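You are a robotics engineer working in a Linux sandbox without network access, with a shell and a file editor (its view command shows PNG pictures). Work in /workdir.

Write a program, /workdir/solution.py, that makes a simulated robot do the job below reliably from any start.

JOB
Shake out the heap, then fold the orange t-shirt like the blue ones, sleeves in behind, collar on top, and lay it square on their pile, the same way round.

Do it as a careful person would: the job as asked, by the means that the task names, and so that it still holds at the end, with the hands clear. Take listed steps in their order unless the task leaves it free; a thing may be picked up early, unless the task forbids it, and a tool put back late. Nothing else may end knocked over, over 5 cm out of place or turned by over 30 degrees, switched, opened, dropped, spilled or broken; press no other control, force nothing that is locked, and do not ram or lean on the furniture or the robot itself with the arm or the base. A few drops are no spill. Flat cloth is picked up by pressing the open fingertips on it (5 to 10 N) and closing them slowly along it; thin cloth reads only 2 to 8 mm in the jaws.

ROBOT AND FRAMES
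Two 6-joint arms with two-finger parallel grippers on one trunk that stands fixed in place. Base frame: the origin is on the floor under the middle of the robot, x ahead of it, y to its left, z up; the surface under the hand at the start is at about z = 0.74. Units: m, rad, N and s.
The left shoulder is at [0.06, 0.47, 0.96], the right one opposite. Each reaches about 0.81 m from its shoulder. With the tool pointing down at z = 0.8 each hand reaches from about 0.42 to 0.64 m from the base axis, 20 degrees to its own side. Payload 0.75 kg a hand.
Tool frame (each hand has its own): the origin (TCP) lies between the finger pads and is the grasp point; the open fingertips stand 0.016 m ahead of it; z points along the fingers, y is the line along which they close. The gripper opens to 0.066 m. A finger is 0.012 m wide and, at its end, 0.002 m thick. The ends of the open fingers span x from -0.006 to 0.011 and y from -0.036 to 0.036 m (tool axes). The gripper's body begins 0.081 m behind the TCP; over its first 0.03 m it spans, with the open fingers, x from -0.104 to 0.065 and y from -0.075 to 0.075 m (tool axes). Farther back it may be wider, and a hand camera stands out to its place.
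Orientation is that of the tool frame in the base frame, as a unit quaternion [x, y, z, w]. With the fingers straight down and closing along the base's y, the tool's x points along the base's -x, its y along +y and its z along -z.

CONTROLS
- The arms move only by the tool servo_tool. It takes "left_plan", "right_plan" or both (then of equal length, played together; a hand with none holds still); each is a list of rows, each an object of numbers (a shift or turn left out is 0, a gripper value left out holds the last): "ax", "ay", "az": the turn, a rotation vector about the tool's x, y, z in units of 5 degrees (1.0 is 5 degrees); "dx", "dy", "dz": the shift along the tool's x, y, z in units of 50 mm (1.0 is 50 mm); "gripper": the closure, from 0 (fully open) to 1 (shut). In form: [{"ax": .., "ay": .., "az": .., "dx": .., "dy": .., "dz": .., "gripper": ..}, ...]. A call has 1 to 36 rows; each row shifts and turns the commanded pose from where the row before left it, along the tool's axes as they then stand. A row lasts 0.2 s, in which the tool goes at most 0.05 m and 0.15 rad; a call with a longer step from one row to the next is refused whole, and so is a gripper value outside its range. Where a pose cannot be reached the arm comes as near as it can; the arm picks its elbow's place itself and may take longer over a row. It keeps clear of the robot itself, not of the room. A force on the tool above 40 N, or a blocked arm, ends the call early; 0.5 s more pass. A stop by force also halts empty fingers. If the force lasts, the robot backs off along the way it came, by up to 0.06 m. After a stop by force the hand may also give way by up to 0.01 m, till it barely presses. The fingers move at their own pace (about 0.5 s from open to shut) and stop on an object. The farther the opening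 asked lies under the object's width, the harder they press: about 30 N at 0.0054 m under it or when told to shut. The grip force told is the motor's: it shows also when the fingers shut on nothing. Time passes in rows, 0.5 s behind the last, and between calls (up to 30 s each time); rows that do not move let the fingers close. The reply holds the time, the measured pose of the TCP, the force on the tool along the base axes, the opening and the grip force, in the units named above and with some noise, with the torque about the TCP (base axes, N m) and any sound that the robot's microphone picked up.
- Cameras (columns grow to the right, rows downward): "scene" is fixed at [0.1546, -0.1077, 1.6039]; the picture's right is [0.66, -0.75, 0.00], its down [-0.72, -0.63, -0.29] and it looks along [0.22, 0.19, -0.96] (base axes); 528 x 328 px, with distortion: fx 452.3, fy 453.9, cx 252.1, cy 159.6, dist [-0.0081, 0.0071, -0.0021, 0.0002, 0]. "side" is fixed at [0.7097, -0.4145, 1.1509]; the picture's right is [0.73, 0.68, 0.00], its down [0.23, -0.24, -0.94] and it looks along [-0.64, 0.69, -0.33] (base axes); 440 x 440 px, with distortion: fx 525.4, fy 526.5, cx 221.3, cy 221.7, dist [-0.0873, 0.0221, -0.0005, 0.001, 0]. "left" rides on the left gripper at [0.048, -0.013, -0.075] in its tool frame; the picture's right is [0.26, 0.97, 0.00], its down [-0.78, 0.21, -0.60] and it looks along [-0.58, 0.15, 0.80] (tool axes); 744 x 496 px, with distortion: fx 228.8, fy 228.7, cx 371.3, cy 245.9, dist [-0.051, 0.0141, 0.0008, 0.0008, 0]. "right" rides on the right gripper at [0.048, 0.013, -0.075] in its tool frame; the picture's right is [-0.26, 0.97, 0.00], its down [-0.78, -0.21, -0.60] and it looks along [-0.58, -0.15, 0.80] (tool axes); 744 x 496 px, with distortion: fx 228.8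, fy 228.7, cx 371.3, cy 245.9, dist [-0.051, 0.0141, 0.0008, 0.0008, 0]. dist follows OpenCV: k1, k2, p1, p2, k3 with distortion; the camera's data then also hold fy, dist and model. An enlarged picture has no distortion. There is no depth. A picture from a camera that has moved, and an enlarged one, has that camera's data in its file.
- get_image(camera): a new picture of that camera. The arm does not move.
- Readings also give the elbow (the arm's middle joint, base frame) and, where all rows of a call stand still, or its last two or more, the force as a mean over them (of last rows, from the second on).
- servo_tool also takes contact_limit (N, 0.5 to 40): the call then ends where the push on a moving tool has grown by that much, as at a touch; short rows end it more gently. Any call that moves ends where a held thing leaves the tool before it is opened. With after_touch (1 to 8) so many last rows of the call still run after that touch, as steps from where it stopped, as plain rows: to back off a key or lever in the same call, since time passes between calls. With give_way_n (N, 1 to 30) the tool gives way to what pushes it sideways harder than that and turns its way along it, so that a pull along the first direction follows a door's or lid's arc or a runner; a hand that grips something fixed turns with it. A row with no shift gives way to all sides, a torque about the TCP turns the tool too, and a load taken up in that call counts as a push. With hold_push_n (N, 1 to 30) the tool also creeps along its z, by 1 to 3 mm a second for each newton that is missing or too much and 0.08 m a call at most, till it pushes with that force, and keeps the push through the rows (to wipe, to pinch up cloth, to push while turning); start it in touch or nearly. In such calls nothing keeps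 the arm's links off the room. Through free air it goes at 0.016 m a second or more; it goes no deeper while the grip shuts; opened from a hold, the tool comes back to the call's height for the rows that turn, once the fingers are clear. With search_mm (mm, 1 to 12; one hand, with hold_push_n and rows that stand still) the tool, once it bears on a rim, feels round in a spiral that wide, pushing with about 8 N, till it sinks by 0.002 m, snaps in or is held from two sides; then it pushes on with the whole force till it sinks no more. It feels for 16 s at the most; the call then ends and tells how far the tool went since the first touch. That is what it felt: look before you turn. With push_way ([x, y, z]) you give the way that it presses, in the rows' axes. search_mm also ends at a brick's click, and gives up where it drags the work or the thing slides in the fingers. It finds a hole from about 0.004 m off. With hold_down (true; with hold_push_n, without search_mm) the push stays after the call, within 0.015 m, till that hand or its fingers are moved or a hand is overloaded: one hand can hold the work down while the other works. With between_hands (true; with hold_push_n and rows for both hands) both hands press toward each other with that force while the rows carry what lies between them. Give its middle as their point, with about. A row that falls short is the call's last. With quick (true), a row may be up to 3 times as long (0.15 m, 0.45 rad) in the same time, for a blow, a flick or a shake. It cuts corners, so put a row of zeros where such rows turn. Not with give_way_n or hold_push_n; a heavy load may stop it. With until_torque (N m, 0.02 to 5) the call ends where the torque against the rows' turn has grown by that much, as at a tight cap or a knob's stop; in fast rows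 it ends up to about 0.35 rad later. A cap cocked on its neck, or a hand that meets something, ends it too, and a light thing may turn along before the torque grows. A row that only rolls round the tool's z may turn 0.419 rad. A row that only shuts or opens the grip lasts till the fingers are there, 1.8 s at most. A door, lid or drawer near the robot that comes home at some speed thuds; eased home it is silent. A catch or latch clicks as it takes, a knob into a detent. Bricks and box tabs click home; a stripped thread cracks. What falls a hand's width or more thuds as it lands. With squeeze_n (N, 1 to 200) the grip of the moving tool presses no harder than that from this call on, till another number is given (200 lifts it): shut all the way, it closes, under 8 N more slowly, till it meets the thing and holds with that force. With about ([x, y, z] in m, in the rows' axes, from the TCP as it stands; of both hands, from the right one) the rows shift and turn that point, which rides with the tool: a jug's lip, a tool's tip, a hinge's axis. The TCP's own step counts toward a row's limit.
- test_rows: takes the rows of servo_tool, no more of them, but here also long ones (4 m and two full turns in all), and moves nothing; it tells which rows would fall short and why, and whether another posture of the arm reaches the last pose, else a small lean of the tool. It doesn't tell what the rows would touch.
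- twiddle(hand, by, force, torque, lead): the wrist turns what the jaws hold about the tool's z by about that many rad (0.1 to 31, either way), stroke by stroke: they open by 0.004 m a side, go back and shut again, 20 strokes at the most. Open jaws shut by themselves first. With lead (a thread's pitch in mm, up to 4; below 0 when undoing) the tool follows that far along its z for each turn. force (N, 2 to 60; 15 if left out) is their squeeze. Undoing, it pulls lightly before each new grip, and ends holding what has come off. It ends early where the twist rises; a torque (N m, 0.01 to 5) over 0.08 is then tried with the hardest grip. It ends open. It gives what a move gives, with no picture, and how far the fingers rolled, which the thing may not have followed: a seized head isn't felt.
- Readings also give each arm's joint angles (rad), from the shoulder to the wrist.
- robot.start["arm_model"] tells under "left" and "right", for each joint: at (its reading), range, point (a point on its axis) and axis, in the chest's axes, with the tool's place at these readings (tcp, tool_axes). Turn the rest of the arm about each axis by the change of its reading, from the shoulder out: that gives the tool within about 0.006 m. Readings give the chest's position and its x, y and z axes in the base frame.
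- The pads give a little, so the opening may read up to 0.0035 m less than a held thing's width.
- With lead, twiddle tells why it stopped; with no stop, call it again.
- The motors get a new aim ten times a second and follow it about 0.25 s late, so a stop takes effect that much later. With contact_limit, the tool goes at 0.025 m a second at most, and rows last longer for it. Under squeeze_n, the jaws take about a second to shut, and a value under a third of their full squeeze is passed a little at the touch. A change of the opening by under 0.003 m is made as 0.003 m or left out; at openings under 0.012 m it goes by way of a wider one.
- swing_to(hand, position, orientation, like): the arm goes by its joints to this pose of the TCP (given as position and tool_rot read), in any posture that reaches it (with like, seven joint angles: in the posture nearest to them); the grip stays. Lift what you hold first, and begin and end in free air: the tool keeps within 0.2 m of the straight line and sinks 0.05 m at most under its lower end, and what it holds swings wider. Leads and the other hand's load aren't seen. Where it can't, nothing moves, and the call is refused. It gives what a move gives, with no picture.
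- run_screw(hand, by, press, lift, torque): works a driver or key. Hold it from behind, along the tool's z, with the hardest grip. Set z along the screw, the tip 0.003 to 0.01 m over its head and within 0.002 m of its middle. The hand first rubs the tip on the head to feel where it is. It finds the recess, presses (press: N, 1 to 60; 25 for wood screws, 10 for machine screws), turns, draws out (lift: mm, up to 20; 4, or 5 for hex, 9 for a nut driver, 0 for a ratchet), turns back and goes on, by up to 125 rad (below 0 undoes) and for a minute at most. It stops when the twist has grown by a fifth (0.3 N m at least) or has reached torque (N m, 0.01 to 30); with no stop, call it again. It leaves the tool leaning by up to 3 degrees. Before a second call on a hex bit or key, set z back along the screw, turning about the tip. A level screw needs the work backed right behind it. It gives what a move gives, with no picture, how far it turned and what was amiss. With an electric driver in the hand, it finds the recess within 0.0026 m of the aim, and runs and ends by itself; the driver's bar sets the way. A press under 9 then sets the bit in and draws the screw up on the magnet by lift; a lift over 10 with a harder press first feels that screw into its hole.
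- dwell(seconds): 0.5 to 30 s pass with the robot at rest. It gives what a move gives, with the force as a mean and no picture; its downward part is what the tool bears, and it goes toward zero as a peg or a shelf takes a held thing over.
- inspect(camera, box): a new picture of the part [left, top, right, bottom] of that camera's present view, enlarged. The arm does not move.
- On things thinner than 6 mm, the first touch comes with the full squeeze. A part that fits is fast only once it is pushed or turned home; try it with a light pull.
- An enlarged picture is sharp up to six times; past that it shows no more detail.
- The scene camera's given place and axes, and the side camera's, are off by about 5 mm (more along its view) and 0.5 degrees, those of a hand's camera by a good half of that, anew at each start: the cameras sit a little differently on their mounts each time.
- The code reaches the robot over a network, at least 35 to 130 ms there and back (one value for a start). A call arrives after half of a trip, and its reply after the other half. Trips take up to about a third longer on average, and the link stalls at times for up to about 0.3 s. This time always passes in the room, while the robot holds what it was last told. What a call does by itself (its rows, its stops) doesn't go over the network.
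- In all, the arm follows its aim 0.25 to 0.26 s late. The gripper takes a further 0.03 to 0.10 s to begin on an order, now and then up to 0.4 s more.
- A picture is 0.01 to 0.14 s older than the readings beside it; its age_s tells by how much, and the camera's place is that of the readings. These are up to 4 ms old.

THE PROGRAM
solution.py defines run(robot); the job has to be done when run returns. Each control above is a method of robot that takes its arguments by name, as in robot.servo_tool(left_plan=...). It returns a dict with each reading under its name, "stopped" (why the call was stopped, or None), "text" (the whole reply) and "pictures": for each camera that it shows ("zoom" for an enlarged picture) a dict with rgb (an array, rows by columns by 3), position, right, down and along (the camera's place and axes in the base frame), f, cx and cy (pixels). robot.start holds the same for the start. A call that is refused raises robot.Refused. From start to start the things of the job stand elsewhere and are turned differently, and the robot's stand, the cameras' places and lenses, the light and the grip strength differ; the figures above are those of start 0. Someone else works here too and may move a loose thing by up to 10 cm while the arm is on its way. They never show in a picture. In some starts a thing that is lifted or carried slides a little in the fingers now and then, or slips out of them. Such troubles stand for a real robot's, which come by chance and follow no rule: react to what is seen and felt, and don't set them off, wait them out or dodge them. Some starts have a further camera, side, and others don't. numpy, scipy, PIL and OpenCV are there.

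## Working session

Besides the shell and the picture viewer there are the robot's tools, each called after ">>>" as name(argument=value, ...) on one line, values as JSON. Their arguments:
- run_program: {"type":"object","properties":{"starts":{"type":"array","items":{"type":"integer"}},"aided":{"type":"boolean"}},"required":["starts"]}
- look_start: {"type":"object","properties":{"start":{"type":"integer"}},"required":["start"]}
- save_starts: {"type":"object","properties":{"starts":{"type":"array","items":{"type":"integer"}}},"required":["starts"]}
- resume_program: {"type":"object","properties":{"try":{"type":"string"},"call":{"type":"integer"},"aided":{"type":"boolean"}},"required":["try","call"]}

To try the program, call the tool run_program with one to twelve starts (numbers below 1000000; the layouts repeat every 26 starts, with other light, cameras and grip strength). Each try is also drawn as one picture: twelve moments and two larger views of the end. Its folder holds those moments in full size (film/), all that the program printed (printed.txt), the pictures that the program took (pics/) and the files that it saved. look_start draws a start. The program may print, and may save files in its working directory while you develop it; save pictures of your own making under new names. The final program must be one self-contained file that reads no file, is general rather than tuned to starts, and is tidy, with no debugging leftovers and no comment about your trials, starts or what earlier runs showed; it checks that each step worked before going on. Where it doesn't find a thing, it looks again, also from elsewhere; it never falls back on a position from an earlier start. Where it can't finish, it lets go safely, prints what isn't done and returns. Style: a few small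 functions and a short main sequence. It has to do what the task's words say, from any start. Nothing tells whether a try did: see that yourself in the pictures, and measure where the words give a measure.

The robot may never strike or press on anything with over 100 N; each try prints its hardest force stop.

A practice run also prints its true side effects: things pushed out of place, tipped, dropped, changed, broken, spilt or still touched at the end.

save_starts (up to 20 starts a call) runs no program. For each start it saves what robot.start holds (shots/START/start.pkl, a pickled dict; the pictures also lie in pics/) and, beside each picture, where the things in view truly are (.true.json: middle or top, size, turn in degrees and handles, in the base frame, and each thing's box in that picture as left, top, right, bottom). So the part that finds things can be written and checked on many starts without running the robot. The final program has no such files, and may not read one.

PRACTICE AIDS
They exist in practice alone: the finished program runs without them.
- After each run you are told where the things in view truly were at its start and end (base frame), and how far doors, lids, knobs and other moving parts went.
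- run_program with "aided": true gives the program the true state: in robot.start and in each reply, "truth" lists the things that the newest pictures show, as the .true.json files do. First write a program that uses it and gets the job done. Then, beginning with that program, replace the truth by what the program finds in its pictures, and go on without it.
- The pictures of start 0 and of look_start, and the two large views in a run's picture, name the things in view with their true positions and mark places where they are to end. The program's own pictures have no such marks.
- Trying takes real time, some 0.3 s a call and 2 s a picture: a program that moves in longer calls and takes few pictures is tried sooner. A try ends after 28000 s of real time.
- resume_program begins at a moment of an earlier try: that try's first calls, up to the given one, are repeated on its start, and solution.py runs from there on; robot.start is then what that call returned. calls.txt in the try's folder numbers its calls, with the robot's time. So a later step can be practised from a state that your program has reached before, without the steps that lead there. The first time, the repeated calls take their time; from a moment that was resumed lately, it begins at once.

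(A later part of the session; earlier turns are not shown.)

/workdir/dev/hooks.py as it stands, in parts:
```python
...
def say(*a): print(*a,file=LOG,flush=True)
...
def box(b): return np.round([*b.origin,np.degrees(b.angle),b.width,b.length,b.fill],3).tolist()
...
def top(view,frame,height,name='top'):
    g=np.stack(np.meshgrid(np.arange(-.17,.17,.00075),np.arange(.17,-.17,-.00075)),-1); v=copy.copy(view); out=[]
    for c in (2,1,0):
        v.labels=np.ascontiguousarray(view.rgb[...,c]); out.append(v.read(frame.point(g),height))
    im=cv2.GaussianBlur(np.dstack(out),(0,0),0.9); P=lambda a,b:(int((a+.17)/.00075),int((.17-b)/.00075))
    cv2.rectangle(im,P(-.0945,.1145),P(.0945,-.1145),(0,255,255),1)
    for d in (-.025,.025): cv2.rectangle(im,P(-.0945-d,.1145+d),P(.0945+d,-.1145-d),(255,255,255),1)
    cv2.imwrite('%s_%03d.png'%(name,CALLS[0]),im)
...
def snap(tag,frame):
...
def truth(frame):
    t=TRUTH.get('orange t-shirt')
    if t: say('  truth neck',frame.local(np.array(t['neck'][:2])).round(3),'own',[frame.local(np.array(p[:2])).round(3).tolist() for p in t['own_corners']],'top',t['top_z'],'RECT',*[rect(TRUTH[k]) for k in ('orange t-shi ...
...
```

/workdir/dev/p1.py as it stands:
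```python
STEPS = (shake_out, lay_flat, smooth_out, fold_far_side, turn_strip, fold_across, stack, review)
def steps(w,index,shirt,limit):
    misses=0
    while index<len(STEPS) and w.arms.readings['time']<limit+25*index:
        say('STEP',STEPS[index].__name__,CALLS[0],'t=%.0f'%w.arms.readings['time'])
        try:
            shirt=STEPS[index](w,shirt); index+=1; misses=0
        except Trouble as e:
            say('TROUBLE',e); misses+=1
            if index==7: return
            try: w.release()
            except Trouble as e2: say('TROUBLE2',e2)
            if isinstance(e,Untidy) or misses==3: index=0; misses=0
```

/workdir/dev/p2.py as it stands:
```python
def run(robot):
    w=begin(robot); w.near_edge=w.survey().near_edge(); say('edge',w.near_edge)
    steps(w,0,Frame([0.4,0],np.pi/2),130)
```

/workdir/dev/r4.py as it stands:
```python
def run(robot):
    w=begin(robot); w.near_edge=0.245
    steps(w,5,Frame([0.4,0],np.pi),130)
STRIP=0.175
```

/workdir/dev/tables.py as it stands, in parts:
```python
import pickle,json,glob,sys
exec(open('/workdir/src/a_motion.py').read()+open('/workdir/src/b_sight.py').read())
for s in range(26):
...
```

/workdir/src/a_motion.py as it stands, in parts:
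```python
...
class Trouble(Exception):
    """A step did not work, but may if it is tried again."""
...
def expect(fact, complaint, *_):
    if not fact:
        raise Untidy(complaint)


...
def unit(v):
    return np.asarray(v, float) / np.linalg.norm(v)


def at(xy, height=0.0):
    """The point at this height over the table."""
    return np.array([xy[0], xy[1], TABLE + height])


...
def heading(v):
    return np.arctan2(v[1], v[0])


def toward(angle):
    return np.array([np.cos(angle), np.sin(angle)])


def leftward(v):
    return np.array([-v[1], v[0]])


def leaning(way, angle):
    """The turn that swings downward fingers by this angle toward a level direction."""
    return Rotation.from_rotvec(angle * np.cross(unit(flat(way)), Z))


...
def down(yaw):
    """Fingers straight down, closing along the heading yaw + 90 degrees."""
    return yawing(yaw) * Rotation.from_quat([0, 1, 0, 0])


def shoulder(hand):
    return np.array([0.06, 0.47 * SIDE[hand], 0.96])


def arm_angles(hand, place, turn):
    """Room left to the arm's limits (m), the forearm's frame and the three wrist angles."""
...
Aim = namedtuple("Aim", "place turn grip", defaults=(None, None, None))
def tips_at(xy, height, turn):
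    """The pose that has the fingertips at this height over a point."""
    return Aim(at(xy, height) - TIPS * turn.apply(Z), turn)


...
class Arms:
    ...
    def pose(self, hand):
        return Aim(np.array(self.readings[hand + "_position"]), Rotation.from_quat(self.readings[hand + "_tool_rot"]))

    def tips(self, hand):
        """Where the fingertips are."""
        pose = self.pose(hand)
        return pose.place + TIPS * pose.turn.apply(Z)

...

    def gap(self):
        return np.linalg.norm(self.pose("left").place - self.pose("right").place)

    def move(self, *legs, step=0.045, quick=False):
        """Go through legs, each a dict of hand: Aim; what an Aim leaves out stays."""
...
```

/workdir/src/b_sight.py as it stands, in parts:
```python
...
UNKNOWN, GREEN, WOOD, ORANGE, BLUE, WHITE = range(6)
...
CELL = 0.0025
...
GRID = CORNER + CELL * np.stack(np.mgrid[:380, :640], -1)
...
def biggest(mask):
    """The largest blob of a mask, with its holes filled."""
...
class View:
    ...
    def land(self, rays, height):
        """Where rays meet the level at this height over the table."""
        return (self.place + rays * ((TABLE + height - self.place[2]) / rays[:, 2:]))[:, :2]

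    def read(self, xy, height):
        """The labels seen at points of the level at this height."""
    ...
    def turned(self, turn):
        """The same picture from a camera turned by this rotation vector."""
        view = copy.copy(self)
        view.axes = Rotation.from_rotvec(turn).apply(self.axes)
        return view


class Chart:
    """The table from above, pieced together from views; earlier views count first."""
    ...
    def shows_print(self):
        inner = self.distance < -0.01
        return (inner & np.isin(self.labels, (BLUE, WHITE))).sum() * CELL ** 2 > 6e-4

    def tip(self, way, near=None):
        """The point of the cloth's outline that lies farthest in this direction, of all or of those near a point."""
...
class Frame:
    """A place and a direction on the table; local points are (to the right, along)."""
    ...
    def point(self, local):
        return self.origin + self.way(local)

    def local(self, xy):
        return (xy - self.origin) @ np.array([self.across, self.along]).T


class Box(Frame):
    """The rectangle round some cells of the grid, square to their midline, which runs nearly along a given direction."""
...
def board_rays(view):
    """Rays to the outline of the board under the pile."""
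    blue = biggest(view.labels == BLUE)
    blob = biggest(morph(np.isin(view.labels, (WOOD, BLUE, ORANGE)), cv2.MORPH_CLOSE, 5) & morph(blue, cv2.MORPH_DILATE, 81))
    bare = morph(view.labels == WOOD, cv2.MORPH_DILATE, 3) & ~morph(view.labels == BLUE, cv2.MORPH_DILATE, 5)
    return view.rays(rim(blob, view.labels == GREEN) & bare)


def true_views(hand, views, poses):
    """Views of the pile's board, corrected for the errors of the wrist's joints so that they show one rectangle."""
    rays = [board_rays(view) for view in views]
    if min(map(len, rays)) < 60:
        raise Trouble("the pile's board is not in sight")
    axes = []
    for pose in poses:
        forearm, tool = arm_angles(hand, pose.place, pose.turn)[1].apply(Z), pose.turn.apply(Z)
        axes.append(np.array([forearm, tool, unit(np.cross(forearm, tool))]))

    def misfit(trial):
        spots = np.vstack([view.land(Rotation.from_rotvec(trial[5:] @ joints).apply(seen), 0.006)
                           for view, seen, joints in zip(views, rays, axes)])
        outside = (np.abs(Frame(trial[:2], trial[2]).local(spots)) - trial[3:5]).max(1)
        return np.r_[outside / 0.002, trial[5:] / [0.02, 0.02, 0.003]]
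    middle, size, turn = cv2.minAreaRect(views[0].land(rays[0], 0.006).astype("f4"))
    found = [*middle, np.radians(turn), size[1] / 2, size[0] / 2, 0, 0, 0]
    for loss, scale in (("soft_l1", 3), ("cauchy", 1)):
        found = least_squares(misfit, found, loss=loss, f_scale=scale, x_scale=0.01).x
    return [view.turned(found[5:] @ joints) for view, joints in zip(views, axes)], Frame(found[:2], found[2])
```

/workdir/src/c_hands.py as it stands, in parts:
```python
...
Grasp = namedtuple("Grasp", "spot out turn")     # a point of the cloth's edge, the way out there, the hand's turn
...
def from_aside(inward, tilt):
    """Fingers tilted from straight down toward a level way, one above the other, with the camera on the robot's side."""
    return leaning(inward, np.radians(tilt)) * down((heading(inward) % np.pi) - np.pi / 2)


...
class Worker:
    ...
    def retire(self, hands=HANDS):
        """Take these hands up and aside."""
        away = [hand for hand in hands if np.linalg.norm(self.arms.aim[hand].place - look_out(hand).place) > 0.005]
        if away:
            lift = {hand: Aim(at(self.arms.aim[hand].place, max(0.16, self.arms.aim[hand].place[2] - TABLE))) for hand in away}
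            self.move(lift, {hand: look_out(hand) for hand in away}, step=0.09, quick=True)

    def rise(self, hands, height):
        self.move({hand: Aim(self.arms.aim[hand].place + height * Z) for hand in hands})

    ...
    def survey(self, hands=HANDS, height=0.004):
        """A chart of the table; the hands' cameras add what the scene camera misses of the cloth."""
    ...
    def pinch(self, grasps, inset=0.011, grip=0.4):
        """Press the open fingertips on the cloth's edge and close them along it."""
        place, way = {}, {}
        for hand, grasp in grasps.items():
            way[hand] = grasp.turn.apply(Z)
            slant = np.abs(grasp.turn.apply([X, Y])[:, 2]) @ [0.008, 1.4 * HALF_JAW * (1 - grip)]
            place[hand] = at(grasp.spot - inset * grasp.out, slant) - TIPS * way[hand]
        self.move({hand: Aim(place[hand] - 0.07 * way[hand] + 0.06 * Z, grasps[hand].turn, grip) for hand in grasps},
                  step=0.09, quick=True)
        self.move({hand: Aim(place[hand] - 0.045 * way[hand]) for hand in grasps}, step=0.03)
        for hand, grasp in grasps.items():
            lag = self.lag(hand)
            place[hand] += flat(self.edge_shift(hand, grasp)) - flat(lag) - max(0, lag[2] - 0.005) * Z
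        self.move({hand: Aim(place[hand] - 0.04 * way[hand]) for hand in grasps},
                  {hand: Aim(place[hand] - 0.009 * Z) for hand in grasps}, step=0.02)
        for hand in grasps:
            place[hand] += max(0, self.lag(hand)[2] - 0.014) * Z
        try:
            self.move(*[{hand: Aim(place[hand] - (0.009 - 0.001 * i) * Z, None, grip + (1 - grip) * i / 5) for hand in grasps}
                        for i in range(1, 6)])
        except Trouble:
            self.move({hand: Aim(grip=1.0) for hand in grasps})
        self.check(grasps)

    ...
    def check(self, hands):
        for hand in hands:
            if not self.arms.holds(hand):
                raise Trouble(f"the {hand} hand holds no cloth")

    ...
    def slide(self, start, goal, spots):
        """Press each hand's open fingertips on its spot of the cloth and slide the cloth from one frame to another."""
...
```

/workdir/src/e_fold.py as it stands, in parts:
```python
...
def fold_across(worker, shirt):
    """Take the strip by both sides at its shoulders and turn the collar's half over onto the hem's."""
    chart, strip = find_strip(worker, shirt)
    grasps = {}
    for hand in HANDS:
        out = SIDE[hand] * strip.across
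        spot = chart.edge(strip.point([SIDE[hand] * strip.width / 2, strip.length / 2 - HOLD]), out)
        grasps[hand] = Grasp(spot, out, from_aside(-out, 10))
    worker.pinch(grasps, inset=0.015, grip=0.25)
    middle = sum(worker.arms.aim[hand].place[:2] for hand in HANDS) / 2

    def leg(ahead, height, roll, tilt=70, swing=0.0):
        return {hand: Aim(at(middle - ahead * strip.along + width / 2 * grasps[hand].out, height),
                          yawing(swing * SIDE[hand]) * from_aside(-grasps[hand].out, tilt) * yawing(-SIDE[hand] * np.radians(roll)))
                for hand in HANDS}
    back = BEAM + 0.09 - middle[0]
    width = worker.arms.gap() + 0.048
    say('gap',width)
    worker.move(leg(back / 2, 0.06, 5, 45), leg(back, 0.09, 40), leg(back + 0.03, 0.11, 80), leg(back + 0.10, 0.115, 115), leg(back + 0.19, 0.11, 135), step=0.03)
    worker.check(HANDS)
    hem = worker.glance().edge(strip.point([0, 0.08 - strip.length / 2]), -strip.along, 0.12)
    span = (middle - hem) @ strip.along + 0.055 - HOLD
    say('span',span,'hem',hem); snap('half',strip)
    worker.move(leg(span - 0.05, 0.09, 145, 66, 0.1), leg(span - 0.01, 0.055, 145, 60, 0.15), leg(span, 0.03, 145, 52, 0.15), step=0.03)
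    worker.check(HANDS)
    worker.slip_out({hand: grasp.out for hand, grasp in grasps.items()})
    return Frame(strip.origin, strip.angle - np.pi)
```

```bash
cd /workdir && mkdir -p old/v060 && cp src/*.py old/v060/ && python3 - <<'E'
import re
p='src/c_hands.py'; s=open(p).read()
s=s.replace('''        for hand, grasp in grasps.items():
            lag = self.lag(hand)
''','''        idle = {hand: self.arms.push(hand) for hand in grasps}
        for hand, grasp in grasps.items():
            lag = self.lag(hand)
''')
s=s.replace('''            place[hand] += max(0, self.lag(hand)[2] - 0.014) * Z
''','''            place[hand] += 0.0003 * max(0, self.arms.push(hand) - idle[hand] - 9) * Z
''')
open(p,'w').write(s)
p='src/a_motion.py'; s=open(p).read()
s=s.replace('''    def gap(self):''','''    def push(self, hand):
        """How hard the hand presses down."""
        return self.readings[hand + "_ft_force"][2]

    def gap(self):''')
open(p,'w').write(s)
p='src/e_fold.py'; s=open(p).read()
s=s.replace("from_aside(-out, 10)","from_aside(-out, 8)")
open(p,'w').write(s)

p='src/b_sight.py'; s=open(p).read()
a=s.index('def true_views')
s=s[:a]+'''def wrist_axes(hand, pose):
    """The axes about which the errors of the wrist's joints turn the hand."""
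    forearm, tool = arm_angles(hand, pose.place, pose.turn)[1].apply(Z), pose.turn.apply(Z)
    return np.array([forearm, tool, unit(np.cross(forearm, tool))])


def wrist_errors(views, axes):
    """The errors of the wrist's joints with which these views all show the pile's board as one rectangle, and its frame."""
    rays = [board_rays(view) for view in views]
    if min(map(len, rays)) < 60:
        raise Trouble("the pile's board is not in sight")

    def misfit(trial):
        spots = np.vstack([view.land(Rotation.from_rotvec(trial[5:] @ joints).apply(seen), 0.006)
                           for view, seen, joints in zip(views, rays, axes)])
        outside = (np.abs(Frame(trial[:2], trial[2]).local(spots)) - trial[3:5]).max(1)
        return np.r_[outside / 0.002, trial[5:] / [0.02, 0.02, 0.003]]
    middle, size, turn = cv2.minAreaRect(views[0].land(rays[0], 0.006).astype("f4"))
    found = [*middle, np.radians(turn), size[1] / 2, size[0] / 2, 0, 0, 0]
    for loss, scale in (("soft_l1", 3), ("cauchy", 1)):
        found = least_squares(misfit, found, loss=loss, f_scale=scale, x_scale=0.01).x
    return found[5:], Frame(found[:2], found[2])
'''
open(p,'w').write(s)
E
cat > src/f_stack.py <<'E'


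# ---------------------------------------------------------------- stacking

DIAGONAL = np.array([0.63, -0.777])      # the way in which a shirt drawn by its corner keeps square
PILE = 0.05                  # height of the pile


def look_down_on(worker, xy, lean, distance):
    """The right hand's view of a point, with its fingers leaned to the left by this angle, and its wrist's axes."""
    turn = leaning(Y, lean) * down(0)
    place = at(xy, 0.02) - turn.apply(distance * unit([-0.2, 0, 1]) + [0.033, 0.013, 0])
    worker.move({"right": Aim(place, turn, 0.0)}, step=0.09, quick=True)
    worker.move({"right": Aim()})
    return worker.view("right"), wrist_axes("right", worker.arms.pose("right"))


def true_look(worker, *where):
    """The same view, corrected for the wrist's errors."""
    view, axes = look_down_on(worker, *where)
    return view.turned(worker.wrist_errors @ axes)


def find_pile(worker):
    """The outline of the folded shirts, with its length running toward their collars."""
    worker.retire()
    rough = Chart([look_down_on(worker, (0.45, -0.45), 0, 0.36)[0], worker.view("scene")], 0.03)
    blue = biggest(rough.labels == BLUE)
    if blue.sum() * CELL ** 2 < 0.01:
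        raise Trouble("the pile is not in sight")
    views, axes = zip(*[look_down_on(worker, GRID[blue].mean(0), lean, 0.33) for lean in (0.44, -0.44, 0)][::-1])
    worker.wrist_errors, board = wrist_errors(views, axes)
    view = views[0].turned(worker.wrist_errors @ axes[0])
    pile = Box(GRID[biggest(view.read(GRID, 0.03) == BLUE)], 0)
    pile.look = GRID[blue].mean(0)
    top(view,pile,0.04); say('BOARD',board.origin.round(3),np.degrees(board.angle).round(1),np.degrees(worker.wrist_errors).round(1))
    return pile


def find_packet(worker, shirt):
    """The chart and outline of the folded shirt."""
    chart = worker.survey(height=0.012)
    packet = Box(GRID[chart.cloth], shirt.angle); snap('packet',packet); truth(packet)
    expect(abs(packet.width - 0.189) < 0.05 and abs(packet.length - 0.229) < 0.04 and packet.fill > 0.8
           and chart.shows_print(), "the shirt is not folded neatly", box(packet))
    return chart, packet


def bring_near(worker, packet, pile):
    """Slide the folded shirt to beyond the pile's far left corner; gives its outline and the grasp of its near right corner."""
    spot = np.array([0.0, -0.02])
    places = [pile.point([-0.135 - packet.width / 2, ahead]) for ahead in np.arange(0.29, 0.0, -0.01)]
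    goal = Frame(next(xy for xy in places if np.linalg.norm(xy + pile.way(spot) - shoulder("right")[:2]) < 0.70), pile.angle)
    corner, out = goal.point([packet.width / 2, -packet.length / 2]), goal.way(unit([1, -1]))
    worker.slide(packet, goal, {"right": spot})
    view, axes = look_down_on(worker, corner + [0.03, 0.05], 0.3, 0.28)
    chart = Chart([view.turned(worker.wrist_errors @ axes)], 0.012)
    moved = Box(GRID[chart.cloth], pile.angle); snap('moved',moved); truth(moved)
    say('MOVED',box(moved),'goal',pile.local(goal.origin).round(3),'is',pile.local(moved.origin).round(3),'turn %.1f'%np.degrees(moved.angle-pile.angle))
    return moved, Grasp(Chart([view], 0.012).tip(out, corner), out, leaning(-out, np.radians(12)) * down(heading(out) + np.pi / 2))


def draw_over(worker, packet, pile, askew):
    """Draw the shirt by its corner, along its diagonal, up over the pile's corner and onto the pile."""
    end = pile.point([packet.width / 2 - 0.015, 0.045 - packet.length / 2])
    way = pile.way(DIAGONAL)
    first = (end - worker.arms.tips("right")[:2]) @ way
    aside = (end - worker.arms.tips("right")[:2]) @ leftward(way)
    yaw = heading(pile.way([1, -1])) - np.clip(1.2 * askew + 0.5 * aside / first, -0.35, 0.35)
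    turn = leaning(-toward(yaw), np.radians(20)) * down(yaw + np.pi / 2)

    def leg(before, height):
        return {"right": tips_at(end - before * way - aside * max(0, before - 0.15) / (first - 0.15) * leftward(way), height, turn)}
    say('first',first,'aside',aside,'askew %.1f yaw %.1f'%(np.degrees(askew),np.degrees(yaw-heading(pile.way([1,-1])))))
    worker.rise(["right"], 0.04)
    worker.move(leg(first - 0.03, 0.085), leg(0.25, 0.085), leg(0.15, 0.08), leg(0.04, 0.072), step=0.025)
    end -= worker.lag("right")[:2]
    worker.move(leg(0, 0.066), step=0.02)
    worker.check(["right"])
    worker.move({"right": Aim(grip=0.5)})
    worker.move(leg(-0.02, 0.08), leg(-0.03, 0.15), step=0.025)


def stack(worker, shirt):
    """Take the folded shirt by a corner and draw it onto the pile."""
    packet = find_packet(worker, shirt)[1]
    pile = find_pile(worker)
    say('PILE',box(pile))
    moved, grasp = bring_near(worker, packet, pile)
    worker.pinch({"right": grasp}, inset=0.018, grip=0.25)
    draw_over(worker, packet, pile, moved.angle - pile.angle)
    return pile


def review(worker, pile):
    """Look at the pile from above."""
    view = true_look(worker, pile.look, 0, 0.33)
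    packet = Box(GRID[biggest(view.read(GRID, PILE + 0.012) == ORANGE)], pile.angle)
    say('END',box(packet),'off',pile.local(packet.origin).round(3),'turn %.1f'%np.degrees(packet.angle-pile.angle))
    top(view,pile,PILE+0.012)
    look_down_on(worker, pile.origin, 0.9, 0.22)
    worker.retire()
    truth(pile)
    return packet
E
./mk dev/p1.py dev/r4.py
```

```text
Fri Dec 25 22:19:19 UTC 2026
```

>>> resume_program(try="052_start45", call=89, aided=true)

```text
start 45: the program ran to its end; ended at 196 s after 53 calls; force stops 0; side effects: none; picture: runs/061_start45/film.png
truly, at the start (base frame, m): orange t-shirt middle [0.381, -0.089, 0.774], its own corners (two of the hem, then the upper outer ends) [[0.313, -0.076, 0.742], [0.368, -0.087, 0.741], [0.39, -0.187, 0.741], [0.339, 0.003, 0.745]], the middle of its top edge [0.47, -0.113, 0.742], 21% lying open; folded blue t-shirt middle [0.463, -0.508, 0.779], turned -89.0 degrees
truly, at the end (base frame, m): orange t-shirt middle [0.45, -0.498, 0.799], its own corners (two of the hem, then the upper outer ends) [[0.533, -0.409, 0.783], [0.525, -0.55, 0.81], [0.467, -0.603, 0.794], [0.413, -0.435, 0.8]], the middle of its top edge [0.567, -0.497, 0.786], 31% lying open; folded blue t-shirt middle [0.45, -0.523, 0.779], turned -86.0 degrees; folded blue t-shirt middle [0.469, -0.507, 0.758], turned -90.0 degrees; pile board middle [0.468, -0.503, 0.744], turned -90.0 degrees
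```

```bash
cd /workdir && ./eg 'pinch|END|TROUBLE|!!|^gap|^first|neatly|shift|PILE|MOVED|BOARD|truth'
```

```text
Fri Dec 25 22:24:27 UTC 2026
  truth neck [0.004 0.201] own [[0.08, -0.197], [-0.062, -0.19], [0.032, 0.129], [-0.027, 0.072]] top 0.772 RECT [[0.284, 0.029], [0.286, -0.15], [0.659, -0.148], [0.681, 0.025]] {'centre': 
  ok: the sides are not folded in neatly [  0.468  -0.06  178.443   0.203   0.427   0.885]
3 [pinch<fold_across] t=134.8 l:[0.307, 0.037, 0.889] e=[-5, 6, -2] o=49.4 F=[-5.3, 7.9, -0.1] r:[0.31, -0.151, 0.901] e=[3, -4, 11] o=49.9 F=[-0.5, -0.1, 2.3] 
4 [pinch<fold_across] t=136.0 l:[0.312, 0.029, 0.809] e=[0, 2, 4] o=49.4 F=[-0.3, -1.4, 3.3] r:[0.314, -0.145, 0.815] e=[6, -1, 10] o=49.9 F=[0.7, 1.0, 3.2] 
  edge shift left 1 -1 spot [0.312 0.033] lean 8 off 8
  edge shift right -11 0 spot [ 0.307 -0.15 ] lean 8 off 8
7 [pinch<fold_across] t=137.7 l:[0.312, 0.028, 0.76] e=[-1, 9, 8] o=50.7 F=[-8.4, 16.1, 17.5] r:[0.306, -0.132, 0.761] e=[4, -6, 14] o=51.0 F=[-8.9, -12.4, 20.9] 
8 [pinch<fold_across] t=139.8 l:[0.315, 0.021, 0.76] e=[2, 2, 2] o=3.6 F=[1.1, -0.3, 3.4] r:[0.308, -0.124, 0.762] e=[6, 1, 8] o=4.2 F=[-0.1, -0.9, 4.6] 
gap 0.19356668574917824
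  truth neck [-0.008  0.109] own [[-0.082, 0.073], [0.065, 0.058], [0.102, -0.006], [-0.06, -0.047]] top 0.787 RECT [[0.452, 0.05], [0.438, -0.145], [0.641, -0.148], [0.636, 0.039]] {'centre
  ok: the shirt is not folded neatly [ 0.549 -0.055 -2.783  0.22   0.23   0.866]
BOARD [ 0.453 -0.504] -0.3 [0.3 2.7 3.6]
PILE [0.448, -0.507, 1.218, 0.184, 0.219, 0.912]
  truth neck [-0.002  0.121] own [[-0.074, 0.085], [0.073, 0.072], [0.11, 0.008], [-0.051, -0.036]] top 0.787 RECT [[0.615, -0.152], [0.629, -0.347], [0.831, -0.322], [0.807, -0.144]] {'cent
MOVED [0.714, -0.235, 4.495, 0.236, 0.223, 0.839] goal [-0.245  0.29 ] is [-0.267  0.271] turn 3.3
37 [pinch<stack] t=177.1 r:[0.643, -0.337, 0.906] e=[3, 8, 14] o=49.9 F=[0.8, -0.1, 2.8] 
38 [pinch<stack] t=178.3 r:[0.649, -0.336, 0.823] e=[6, 5, 16] o=49.9 F=[0.4, 0.2, 2.4] 
  edge shift right 5 0 spot [ 0.64  -0.345] lean 12 off 12
40 [pinch<stack] t=179.8 r:[0.646, -0.341, 0.762] e=[5, 2, 19] o=50.4 F=[-17.7, -3.7, 11.7] 
41 [pinch<stack] t=181.4 r:[0.65, -0.337, 0.763] e=[9, 6, 15] o=4.7 F=[8.3, 1.5, 3.9] 
first 0.38210537674351164 aside 0.02955211206887195 askew 3.3 yaw -6.1
END [0.449, -0.503, 2.93, 0.224, 0.221, 0.859] off [-0.005  0.001] turn 1.7
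  truth neck [-0.008  0.119] own [[-0.097, 0.087], [0.044, 0.076], [0.096, 0.017], [-0.073, -0.034]] top 0.823 RECT [[0.357, -0.409], [0.371, -0.602], [0.564, -0.584], [0.538, -0.4]] {'centr
```

View /workdir/t.png

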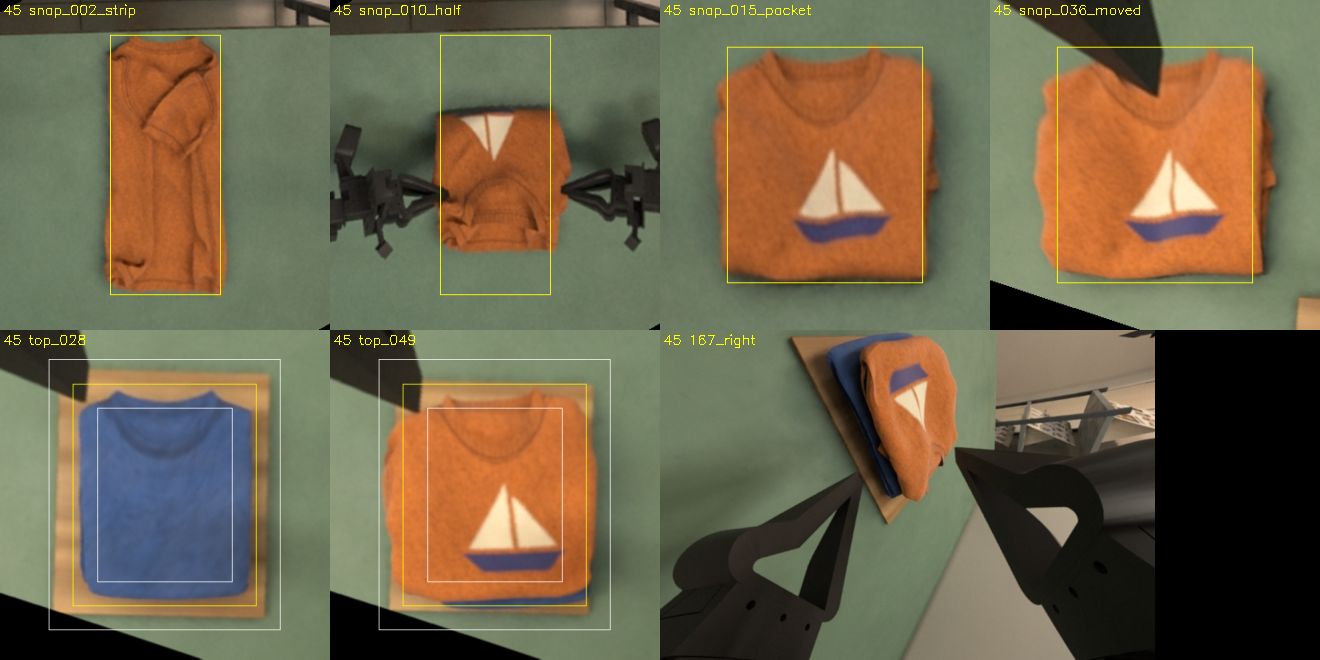

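```bash
cd /workdir && ./mk dev/p1.py dev/p2.py
```

```text
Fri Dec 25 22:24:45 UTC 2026
```

>>> run_program(starts=[52,53,54,55,56,57,58,59,60,61,62,63], aided=true)

```text
start 52: the program ran to its end; ended at 203 s after 145 calls; force stops 1, the hardest at 40 N; side effects: none; picture: runs/062_start52/film.png
truly, at the start (base frame, m): orange t-shirt middle [0.346, -0.042, 0.774], its own corners (two of the hem, then the upper outer ends) [[0.277, -0.037, 0.742], [0.333, -0.042, 0.741], [0.367, -0.138, 0.741], [0.293, 0.044, 0.745]], the middle of its top edge [0.437, -0.055, 0.742], 21% lying open
truly, at the end (base frame, m): orange t-shirt middle [0.382, -0.491, 0.8], its own corners (two of the hem, then the upper outer ends) [[0.44, -0.422, 0.798], [0.444, -0.471, 0.795], [0.41, -0.467, 0.794], [0.366, -0.464, 0.795]], the middle of its top edge [0.498, -0.465, 0.791], 30% lying open; folded blue t-shirt middle [0.413, -0.508, 0.779], turned -89.0 degrees; folded blue t-shirt middle [0.423, -0.504, 0.758], turned -91.0 degrees; pile board middle [0.418, -0.503, 0.744], turned -90.0 degrees

start 53: the program ran to its end; ended at 162 s after 108 calls; force stops 0; side effects: none; picture: runs/062_start53/film.png
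truly, at the start (base frame, m): orange t-shirt middle [0.393, 0.084, 0.774], its own corners (two of the hem, then the upper outer ends) [[0.323, 0.085, 0.742], [0.38, 0.084, 0.741], [0.42, -0.01, 0.741], [0.334, 0.167, 0.745]], the middle of its top edge [0.485, 0.077, 0.742], 21% lying open; folded blue t-shirt middle [0.468, -0.458, 0.779], turned -91.0 degrees; folded blue t-shirt middle [0.478, -0.456, 0.758], turned -93.0 degrees; pile board middle [0.473, -0.454, 0.744], turned -92.0 degrees
truly, at the end (base frame, m): orange t-shirt middle [0.536, -0.059, 0.756], its own corners (two of the hem, then the upper outer ends) [[0.627, 0.006, 0.752], [0.604, -0.079, 0.746], [0.526, -0.124, 0.749], [0.494, -0.038, 0.752]], the middle of its top edge [0.661, -0.037, 0.742], 28% lying open; folded blue t-shirt middle [0.468, -0.458, 0.779], turned -91.0 degrees; folded blue t-shirt middle [0.478, -0.456, 0.758], turned -93.0 degrees; pile board middle [0.473, -0.454, 0.744], turned -92.0 degrees

start 54: the program ran to its end; ended at 159 s after 104 calls; force stops 0; side effects: none; picture: runs/062_start54/film.png
truly, at the start (base frame, m): orange t-shirt middle [0.333, -0.143, 0.774], its own corners (two of the hem, then the upper outer ends) [[0.263, -0.142, 0.742], [0.32, -0.143, 0.741], [0.36, -0.237, 0.741], [0.274, -0.061, 0.745]], the middle of its top edge [0.425, -0.149, 0.742], 21% lying open; folded blue t-shirt middle [0.415, -0.613, 0.779], turned -89.0 degrees; folded blue t-shirt middle [0.425, -0.609, 0.758], turned -91.0 degrees; pile board middle [0.42, -0.608, 0.744], turned -90.0 degrees
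truly, at the end (base frame, m): orange t-shirt middle [0.402, 0.001, 0.748], its own corners (two of the hem, then the upper outer ends) [[0.556, -0.182, 0.742], [0.344, -0.233, 0.744], [0.329, 0.111, 0.756], [0.497, 0.086, 0.741]], the middle of its top edge [0.368, 0.174, 0.742], 75% lying open

start 55: the program ran to its end; ended at 207 s after 144 calls; force stops 0; side effects: none; picture: runs/062_start55/film.png
truly, at the start (base frame, m): orange t-shirt middle [0.34, 0.111, 0.774], its own corners (two of the hem, then the upper outer ends) [[0.271, 0.116, 0.742], [0.327, 0.111, 0.741], [0.36, 0.015, 0.741], [0.287, 0.197, 0.745]], the middle of its top edge [0.431, 0.098, 0.742], 21% lying open
truly, at the end (base frame, m): orange t-shirt middle [0.399, -0.413, 0.804], its own corners (two of the hem, then the upper outer ends) [[0.465, -0.345, 0.802], [0.476, -0.402, 0.796], [0.393, -0.442, 0.802], [0.37, -0.373, 0.8]], the middle of its top edge [0.525, -0.396, 0.79], 28% lying open; folded blue t-shirt middle [0.407, -0.418, 0.779], turned -93.0 degrees; folded blue t-shirt middle [0.422, -0.405, 0.758], turned -92.0 degrees; pile board middle [0.418, -0.403, 0.744], turned -90.0 degrees

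start 56: the program ran to its end; ended at 147 s after 98 calls; force stops 0; side effects: none; picture: runs/062_start56/film.png
truly, at the start (base frame, m): orange t-shirt middle [0.39, -0.004, 0.774], its own corners (two of the hem, then the upper outer ends) [[0.321, -0.012, 0.742], [0.377, -0.006, 0.741], [0.429, -0.094, 0.741], [0.321, 0.07, 0.745]], the middle of its top edge [0.482, 0.001, 0.742], 21% lying open
truly, at the end (base frame, m): orange t-shirt middle [0.367, 0.075, 0.75], its own corners (two of the hem, then the upper outer ends) [[0.485, 0.179, 0.749], [0.295, 0.316, 0.742], [0.496, 0.153, 0.741], [0.372, -0.128, 0.741]], the middle of its top edge [0.415, -0.074, 0.748], 52% lying open; folded blue t-shirt middle [0.463, -0.46, 0.779], turned -88.0 degrees; folded blue t-shirt middle [0.473, -0.455, 0.758], turned -91.0 degrees; pile board middle [0.468, -0.455, 0.744], turned -90.0 degrees

start 57: the program ran to its end; ended at 147 s after 97 calls; force stops 0; side effects: none; picture: runs/062_start57/film.png
truly, at the start (base frame, m): orange t-shirt middle [0.333, 0.059, 0.774], its own corners (two of the hem, then the upper outer ends) [[0.265, 0.07, 0.742], [0.32, 0.061, 0.741], [0.345, -0.038, 0.741], [0.288, 0.15, 0.745]], the middle of its top edge [0.423, 0.038, 0.742], 21% lying open
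truly, at the end (base frame, m): orange t-shirt middle [0.288, 0.055, 0.751], its own corners (two of the hem, then the upper outer ends) [[0.438, -0.051, 0.742], [0.251, -0.199, 0.742], [0.367, 0.089, 0.757], [0.33, 0.239, 0.741]], the middle of its top edge [0.295, 0.218, 0.746], 43% lying open; folded blue t-shirt middle [0.414, -0.415, 0.779], turned -89.0 degrees; folded blue t-shirt middle [0.424, -0.412, 0.758], turned -92.0 degrees; pile board middle [0.419, -0.411, 0.744], turned -90.0 degrees

start 58: the program ran to its end; ended at 205 s after 144 calls; force stops 0; side effects: none; picture: runs/062_start58/film.png
truly, at the start (base frame, m): orange t-shirt middle [0.389, -0.019, 0.774], its own corners (two of the hem, then the upper outer ends) [[0.321, -0.008, 0.742], [0.376, -0.017, 0.741], [0.402, -0.116, 0.741], [0.344, 0.072, 0.745]], the middle of its top edge [0.479, -0.039, 0.742], 21% lying open; folded blue t-shirt middle [0.463, -0.458, 0.779], turned -89.0 degrees; folded blue t-shirt middle [0.473, -0.453, 0.758], turned -91.0 degrees; pile board middle [0.468, -0.453, 0.744], turned -90.0 degrees
truly, at the end (base frame, m): orange t-shirt middle [0.437, -0.016, 0.748], its own corners (two of the hem, then the upper outer ends) [[0.45, -0.23, 0.746], [0.503, -0.233, 0.756], [0.425, 0.039, 0.766], [0.472, 0.122, 0.745]], the middle of its top edge [0.396, 0.181, 0.742], 49% lying open; folded blue t-shirt middle [0.463, -0.458, 0.779], turned -89.0 degrees; folded blue t-shirt middle [0.473, -0.453, 0.758], turned -91.0 degrees; pile board middle [0.468, -0.453, 0.744], turned -90.0 degrees

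start 59: the program ran to its end; ended at 217 s after 151 calls; force stops 0; side effects: none; picture: runs/062_start59/film.png
truly, at the start (base frame, m): orange t-shirt middle [0.436, -0.065, 0.774], its own corners (two of the hem, then the upper outer ends) [[0.367, -0.055, 0.742], [0.423, -0.064, 0.741], [0.451, -0.162, 0.741], [0.388, 0.025, 0.745]], the middle of its top edge [0.526, -0.083, 0.742], 21% lying open; folded blue t-shirt middle [0.504, -0.515, 0.779], turned -91.0 degrees; folded blue t-shirt middle [0.514, -0.513, 0.758], turned -94.0 degrees; pile board middle [0.509, -0.51, 0.744], turned -92.0 degrees
truly, at the end (base frame, m): orange t-shirt middle [0.498, -0.521, 0.802], its own corners (two of the hem, then the upper outer ends) [[0.599, -0.455, 0.796], [0.586, -0.529, 0.804], [0.526, -0.49, 0.806], [0.461, -0.523, 0.809]], the middle of its top edge [0.606, -0.506, 0.796], 28% lying open; folded blue t-shirt middle [0.488, -0.529, 0.779], turned -92.0 degrees; folded blue t-shirt middle [0.509, -0.518, 0.758], turned -95.0 degrees; pile board middle [0.509, -0.51, 0.744], turned -93.0 degrees

start 60: the program ran to its end; ended at 166 s after 107 calls; force stops 0; side effects: try tee is still touched; picture: runs/062_start60/film.png
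truly, at the start (base frame, m): orange t-shirt middle [0.325, -0.16, 0.774], its own corners (two of the hem, then the upper outer ends) [[0.257, -0.17, 0.742], [0.312, -0.163, 0.741], [0.367, -0.248, 0.741], [0.254, -0.088, 0.745]], the middle of its top edge [0.417, -0.152, 0.742], 21% lying open; folded blue t-shirt middle [0.413, -0.608, 0.779], turned -89.0 degrees; folded blue t-shirt middle [0.423, -0.604, 0.758], turned -91.0 degrees; pile board middle [0.418, -0.603, 0.744], turned -90.0 degrees
truly, at the end (base frame, m): orange t-shirt middle [0.327, 0.062, 0.749], its own corners (two of the hem, then the upper outer ends) [[0.438, -0.025, 0.747], [0.292, -0.18, 0.744], [0.499, 0.007, 0.741], [0.303, 0.268, 0.75]], the middle of its top edge [0.362, 0.223, 0.742], 53% lying open

start 61: the program ran to its end; ended at 193 s after 147 calls; force stops 0; side effects: none; picture: runs/062_start61/film.png
truly, at the start (base frame, m): orange t-shirt middle [0.379, 0.093, 0.774], its own corners (two of the hem, then the upper outer ends) [[0.31, 0.099, 0.742], [0.366, 0.093, 0.741], [0.397, -0.004, 0.741], [0.328, 0.18, 0.745]], the middle of its top edge [0.47, 0.078, 0.742], 21% lying open; folded blue t-shirt middle [0.463, -0.457, 0.779], turned -89.0 degrees
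truly, at the end (base frame, m): orange t-shirt middle [0.472, -0.485, 0.801], its own corners (two of the hem, then the upper outer ends) [[0.565, -0.423, 0.782], [0.551, -0.505, 0.779], [0.459, -0.546, 0.798], [0.438, -0.462, 0.8]], the middle of its top edge [0.581, -0.484, 0.769], 28% lying open; folded blue t-shirt middle [0.416, -0.496, 0.779], turned -95.0 degrees; folded blue t-shirt middle [0.466, -0.461, 0.758], turned -94.0 degrees; pile board middle [0.468, -0.452, 0.744], turned -90.0 degrees

start 62: the program ran to its end; ended at 192 s after 142 calls; force stops 0; side effects: none; picture: runs/062_start62/film.png
truly, at the start (base frame, m): orange t-shirt middle [0.335, 0.108, 0.774], its own corners (two of the hem, then the upper outer ends) [[0.267, 0.12, 0.742], [0.322, 0.11, 0.741], [0.346, 0.011, 0.741], [0.291, 0.199, 0.745]], the middle of its top edge [0.425, 0.087, 0.742], 21% lying open; folded blue t-shirt middle [0.413, -0.408, 0.779], turned -89.0 degrees; folded blue t-shirt middle [0.423, -0.403, 0.758], turned -91.0 degrees; pile board middle [0.418, -0.403, 0.744], turned -90.0 degrees
truly, at the end (base frame, m): orange t-shirt middle [0.372, -0.405, 0.8], its own corners (two of the hem, then the upper outer ends) [[0.439, -0.334, 0.8], [0.461, -0.412, 0.796], [0.385, -0.496, 0.798], [0.393, -0.359, 0.802]], the middle of its top edge [0.491, -0.381, 0.791], 31% lying open; folded blue t-shirt middle [0.406, -0.419, 0.779], turned -93.0 degrees; folded blue t-shirt middle [0.421, -0.409, 0.758], turned -93.0 degrees; pile board middle [0.418, -0.403, 0.744], turned -90.0 degrees

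start 63: the program ran to its end; ended at 205 s after 145 calls; force stops 0; side effects: none; picture: runs/062_start63/film.png
truly, at the start (base frame, m): orange t-shirt middle [0.326, 0.001, 0.774], its own corners (two of the hem, then the upper outer ends) [[0.256, 0.001, 0.742], [0.313, 0.001, 0.741], [0.354, -0.092, 0.741], [0.265, 0.083, 0.745]], the middle of its top edge [0.418, -0.004, 0.742], 21% lying open
truly, at the end (base frame, m): orange t-shirt middle [0.392, -0.554, 0.803], its own corners (two of the hem, then the upper outer ends) [[0.473, -0.484, 0.806], [0.484, -0.568, 0.797], [0.403, -0.522, 0.802], [0.369, -0.543, 0.801]], the middle of its top edge [0.5, -0.547, 0.797], 27% lying open; folded blue t-shirt middle [0.413, -0.558, 0.779], turned -89.0 degrees; folded blue t-shirt middle [0.423, -0.554, 0.758], turned -91.0 degrees; pile board middle [0.418, -0.553, 0.744], turned -90.0 degrees
```

```bash
cd /workdir && ./brief 062 130 | grep -E "^==|STEP|TROUBLE|!!|NO:|END|MOVED|neatly|^first|Dec"
```

```text
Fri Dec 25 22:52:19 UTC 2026
== /workdir/runs/062_start52
STEP shake_out 2 t=2
STEP lay_flat 41 t=64
STEP smooth_out 61 t=96
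STEP fold_far_side 68 t=104
STEP turn_strip 82 t=119
  ok: the sides are not folded in neatly [ 0.452 -0.048 96.935  0.179  0.442  0.912]
STEP fold_across 89 t=131
  ok: the sides are not folded in neatly [  0.443  -0.074 176.702   0.179   0.429   0.908]
98 [pinch<fold_across] t=139.5 l:[0.289, 0.012, 0.759] e=[3, -2, 5] o=29.9 r:[0.277, -0.134, 0.758] e=[3, -5, 2] o=43.5 !! stopped
STEP stack 104 t=156
  ok: the shirt is not folded neatly [ 0.561 -0.07  -4.599  0.208  0.239  0.844]
MOVED [0.664, -0.246, -21.647, 0.221, 0.266, 0.496] goal [-0.239  0.29 ] is [-0.248  0.263] turn -23.1
first 0.38175596602844913 aside 0.025632469720793468 askew -23.1 yaw 20.1
STEP review 138 t=197
END [0.393, -0.488, 13.997, 0.198, 0.23, 0.873] off [-0.014 -0.013] turn 12.6
== /workdir/runs/062_start53
STEP shake_out 2 t=2
STEP lay_flat 42 t=66
STEP smooth_out 63 t=105
STEP fold_far_side 70 t=113
STEP turn_strip 84 t=127
  ok: the sides are not folded in neatly [  0.445  -0.01  112.457   0.187   0.437   0.865]
STEP fold_across 91 t=137
  ok: the sides are not folded in neatly [  0.486  -0.06  179.911   0.193   0.44    0.858]
STEP stack 105 t=158
  NO: the shirt is not folded neatly [ 0.56  -0.052  4.329  0.22   0.248  0.78 ]
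TROUBLE the shirt is not folded neatly
== /workdir/runs/062_start54
STEP shake_out 2 t=2
STEP lay_flat 42 t=66
TROUBLE the shirt does not lie flat on its face
STEP lay_flat 64 t=98
TROUBLE the shirt does not lie flat on its face
STEP lay_flat 84 t=128
TROUBLE the shirt does not lie flat on its face
== /workdir/runs/062_start55
STEP shake_out 2 t=2
STEP lay_flat 43 t=67
STEP smooth_out 65 t=107
STEP fold_far_side 71 t=114
STEP turn_strip 84 t=129
  ok: the sides are not folded in neatly [  0.425   0.008 101.923   0.181   0.442   0.857]
STEP fold_across 91 t=142
  ok: the sides are not folded in neatly [  0.466  -0.041 178.927   0.172   0.442   0.887]
STEP stack 104 t=162
  ok: the shirt is not folded neatly [ 0.563 -0.035 -2.319  0.187  0.237  0.883]
MOVED [0.701, -0.197, -10.464, 0.206, 0.252, 0.721] goal [-0.229  0.29 ] is [-0.221  0.289] turn -9.4
first 0.3487529186577104 aside 0.009544999250407016 askew -9.4 yaw 10.4
STEP review 137 t=201
END [0.417, -0.412, 10.149, 0.197, 0.238, 0.865] off [-0.001  0.009] turn 11.3
== /workdir/runs/062_start56
STEP shake_out 3 t=2
STEP lay_flat 44 t=66
  NO: the shirt has not fallen open 0.488
TROUBLE the shirt has not fallen open
STEP shake_out 50 t=73
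STEP lay_flat 92 t=139
  NO: the shirt has not fallen open 0.496
TROUBLE the shirt has not fallen open
== /workdir/runs/062_start57
STEP shake_out 2 t=2
STEP lay_flat 42 t=68
  NO: the shirt has not fallen open 0.52
TROUBLE the shirt has not fallen open
STEP shake_out 48 t=74
STEP lay_flat 91 t=140
  NO: the shirt has not fallen open 0.512
TROUBLE the shirt has not fallen open
== /workdir/runs/062_start58
STEP shake_out 2 t=2
STEP lay_flat 43 t=66
  NO: the shirt has not fallen open 0.432
TROUBLE the shirt has not fallen open
STEP shake_out 49 t=73
STEP lay_flat 96 t=142
TROUBLE the right hand has not got the hem's corner
STEP lay_flat 102 t=148
STEP smooth_out 123 t=180
STEP fold_far_side 129 t=188
STEP turn_strip 142 t=203
  NO: the sides are not folded in neatly [ 0.448 -0.035 98.177  0.194  0.459  0.861]
TROUBLE the sides are not folded in neatly
== /workdir/runs/062_start59
STEP shake_out 2 t=2
STEP lay_flat 42 t=70
TROUBLE the right hand has not got the hem's corner
STEP lay_flat 48 t=76
STEP smooth_out 70 t=108
STEP fold_far_side 76 t=116
STEP turn_strip 89 t=137
  ok: the sides are not folded in neatly [  0.445  -0.026 106.89    0.192   0.436   0.857]
STEP fold_across 96 t=149
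  ok: the sides are not folded in neatly [  0.504  -0.048 177.757   0.188   0.438   0.866]
STEP stack 111 t=170
  ok: the shirt is not folded neatly [  0.534  -0.068 -14.273   0.207   0.216   0.856]
MOVED [0.738, -0.282, 3.203, 0.211, 0.223, 0.857] goal [-0.239  0.26 ] is [-0.237  0.252] turn 2.5
first 0.35335375786933104 aside 0.059406233443841314 askew 2.5 yaw -7.8
STEP review 144 t=210
END [0.496, -0.533, 10.326, 0.204, 0.223, 0.882] off [0.011 0.008] turn 9.6
== /workdir/runs/062_start60
STEP shake_out 2 t=2
STEP lay_flat 43 t=66
TROUBLE the shirt does not lie flat on its face
STEP lay_flat 65 t=104
  NO: the shirt has not fallen open 0.384
TROUBLE the shirt has not fallen open
STEP shake_out 66 t=104
== /workdir/runs/062_start61
STEP shake_out 2 t=2
STEP lay_flat 43 t=65
STEP smooth_out 64 t=97
STEP fold_far_side 71 t=104
STEP turn_strip 85 t=120
  ok: the sides are not folded in neatly [  0.437  -0.034 106.111   0.184   0.44    0.895]
STEP fold_across 92 t=131
  ok: the sides are not folded in neatly [  0.475  -0.067 179.515   0.186   0.443   0.889]
STEP stack 107 t=151
  ok: the shirt is not folded neatly [ 0.566 -0.058 -4.147  0.222  0.227  0.855]
MOVED [0.721, -0.199, -2.427, 0.222, 0.235, 0.812] goal [-0.246  0.27 ] is [-0.256  0.263] turn -3.8
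first 0.3533650474731033 aside 0.06784555430885393 askew -3.8 yaw -0.9
STEP review 140 t=187
END [0.475, -0.489, 4.053, 0.214, 0.214, 0.867] off [0.028 0.01 ] turn 2.7
== /workdir/runs/062_start62
STEP shake_out 2 t=2
STEP lay_flat 42 t=63
STEP smooth_out 63 t=96
STEP fold_far_side 69 t=103
STEP turn_strip 82 t=118
  ok: the sides are not folded in neatly [  0.449  -0.05  103.134   0.19    0.447   0.882]
STEP fold_across 89 t=129
  ok: the sides are not folded in neatly [  0.447  -0.068 175.363   0.189   0.449   0.868]
STEP stack 102 t=149
  ok: the shirt is not folded neatly [ 0.57  -0.067 -8.225  0.223  0.24   0.834]
MOVED [0.662, -0.16, -26.154, 0.254, 0.264, 0.499] goal [-0.247  0.29 ] is [-0.258  0.264] turn -25.4
first 0.37736385572415027 aside 0.05706464859461562 askew -25.4 yaw 20.1
STEP review 135 t=185
END [0.371, -0.399, 18.345, 0.221, 0.236, 0.817] off [-0.015 -0.024] turn 19.1
== /workdir/runs/062_start63
STEP shake_out 2 t=2
STEP lay_flat 42 t=66
STEP smooth_out 62 t=102
STEP fold_far_side 69 t=110
STEP turn_strip 83 t=126
  ok: the sides are not folded in neatly [  0.437  -0.039 101.584   0.178   0.436   0.901]
STEP fold_across 90 t=138
  ok: the sides are not folded in neatly [  0.455  -0.065 175.433   0.181   0.436   0.869]
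STEP stack 104 t=158
  ok: the shirt is not folded neatly [ 0.538 -0.065 -9.887  0.208  0.23   0.836]
MOVED [0.668, -0.317, -16.972, 0.216, 0.247, 0.625] goal [-0.239  0.29 ] is [-0.234  0.27 ] turn -18.4
first 0.3712848012726007 aside 0.027551570165413944 askew -18.4 yaw 20.0
STEP review 138 t=198
END [0.396, -0.555, 15.293, 0.202, 0.22, 0.85] off [-0.002 -0.008] turn 13.9
```

```bash
cd /workdir && ./snaps 062 strip,packet,moved,top 270 52,53,55,59,61,62,63
```

```text
(no output)
```

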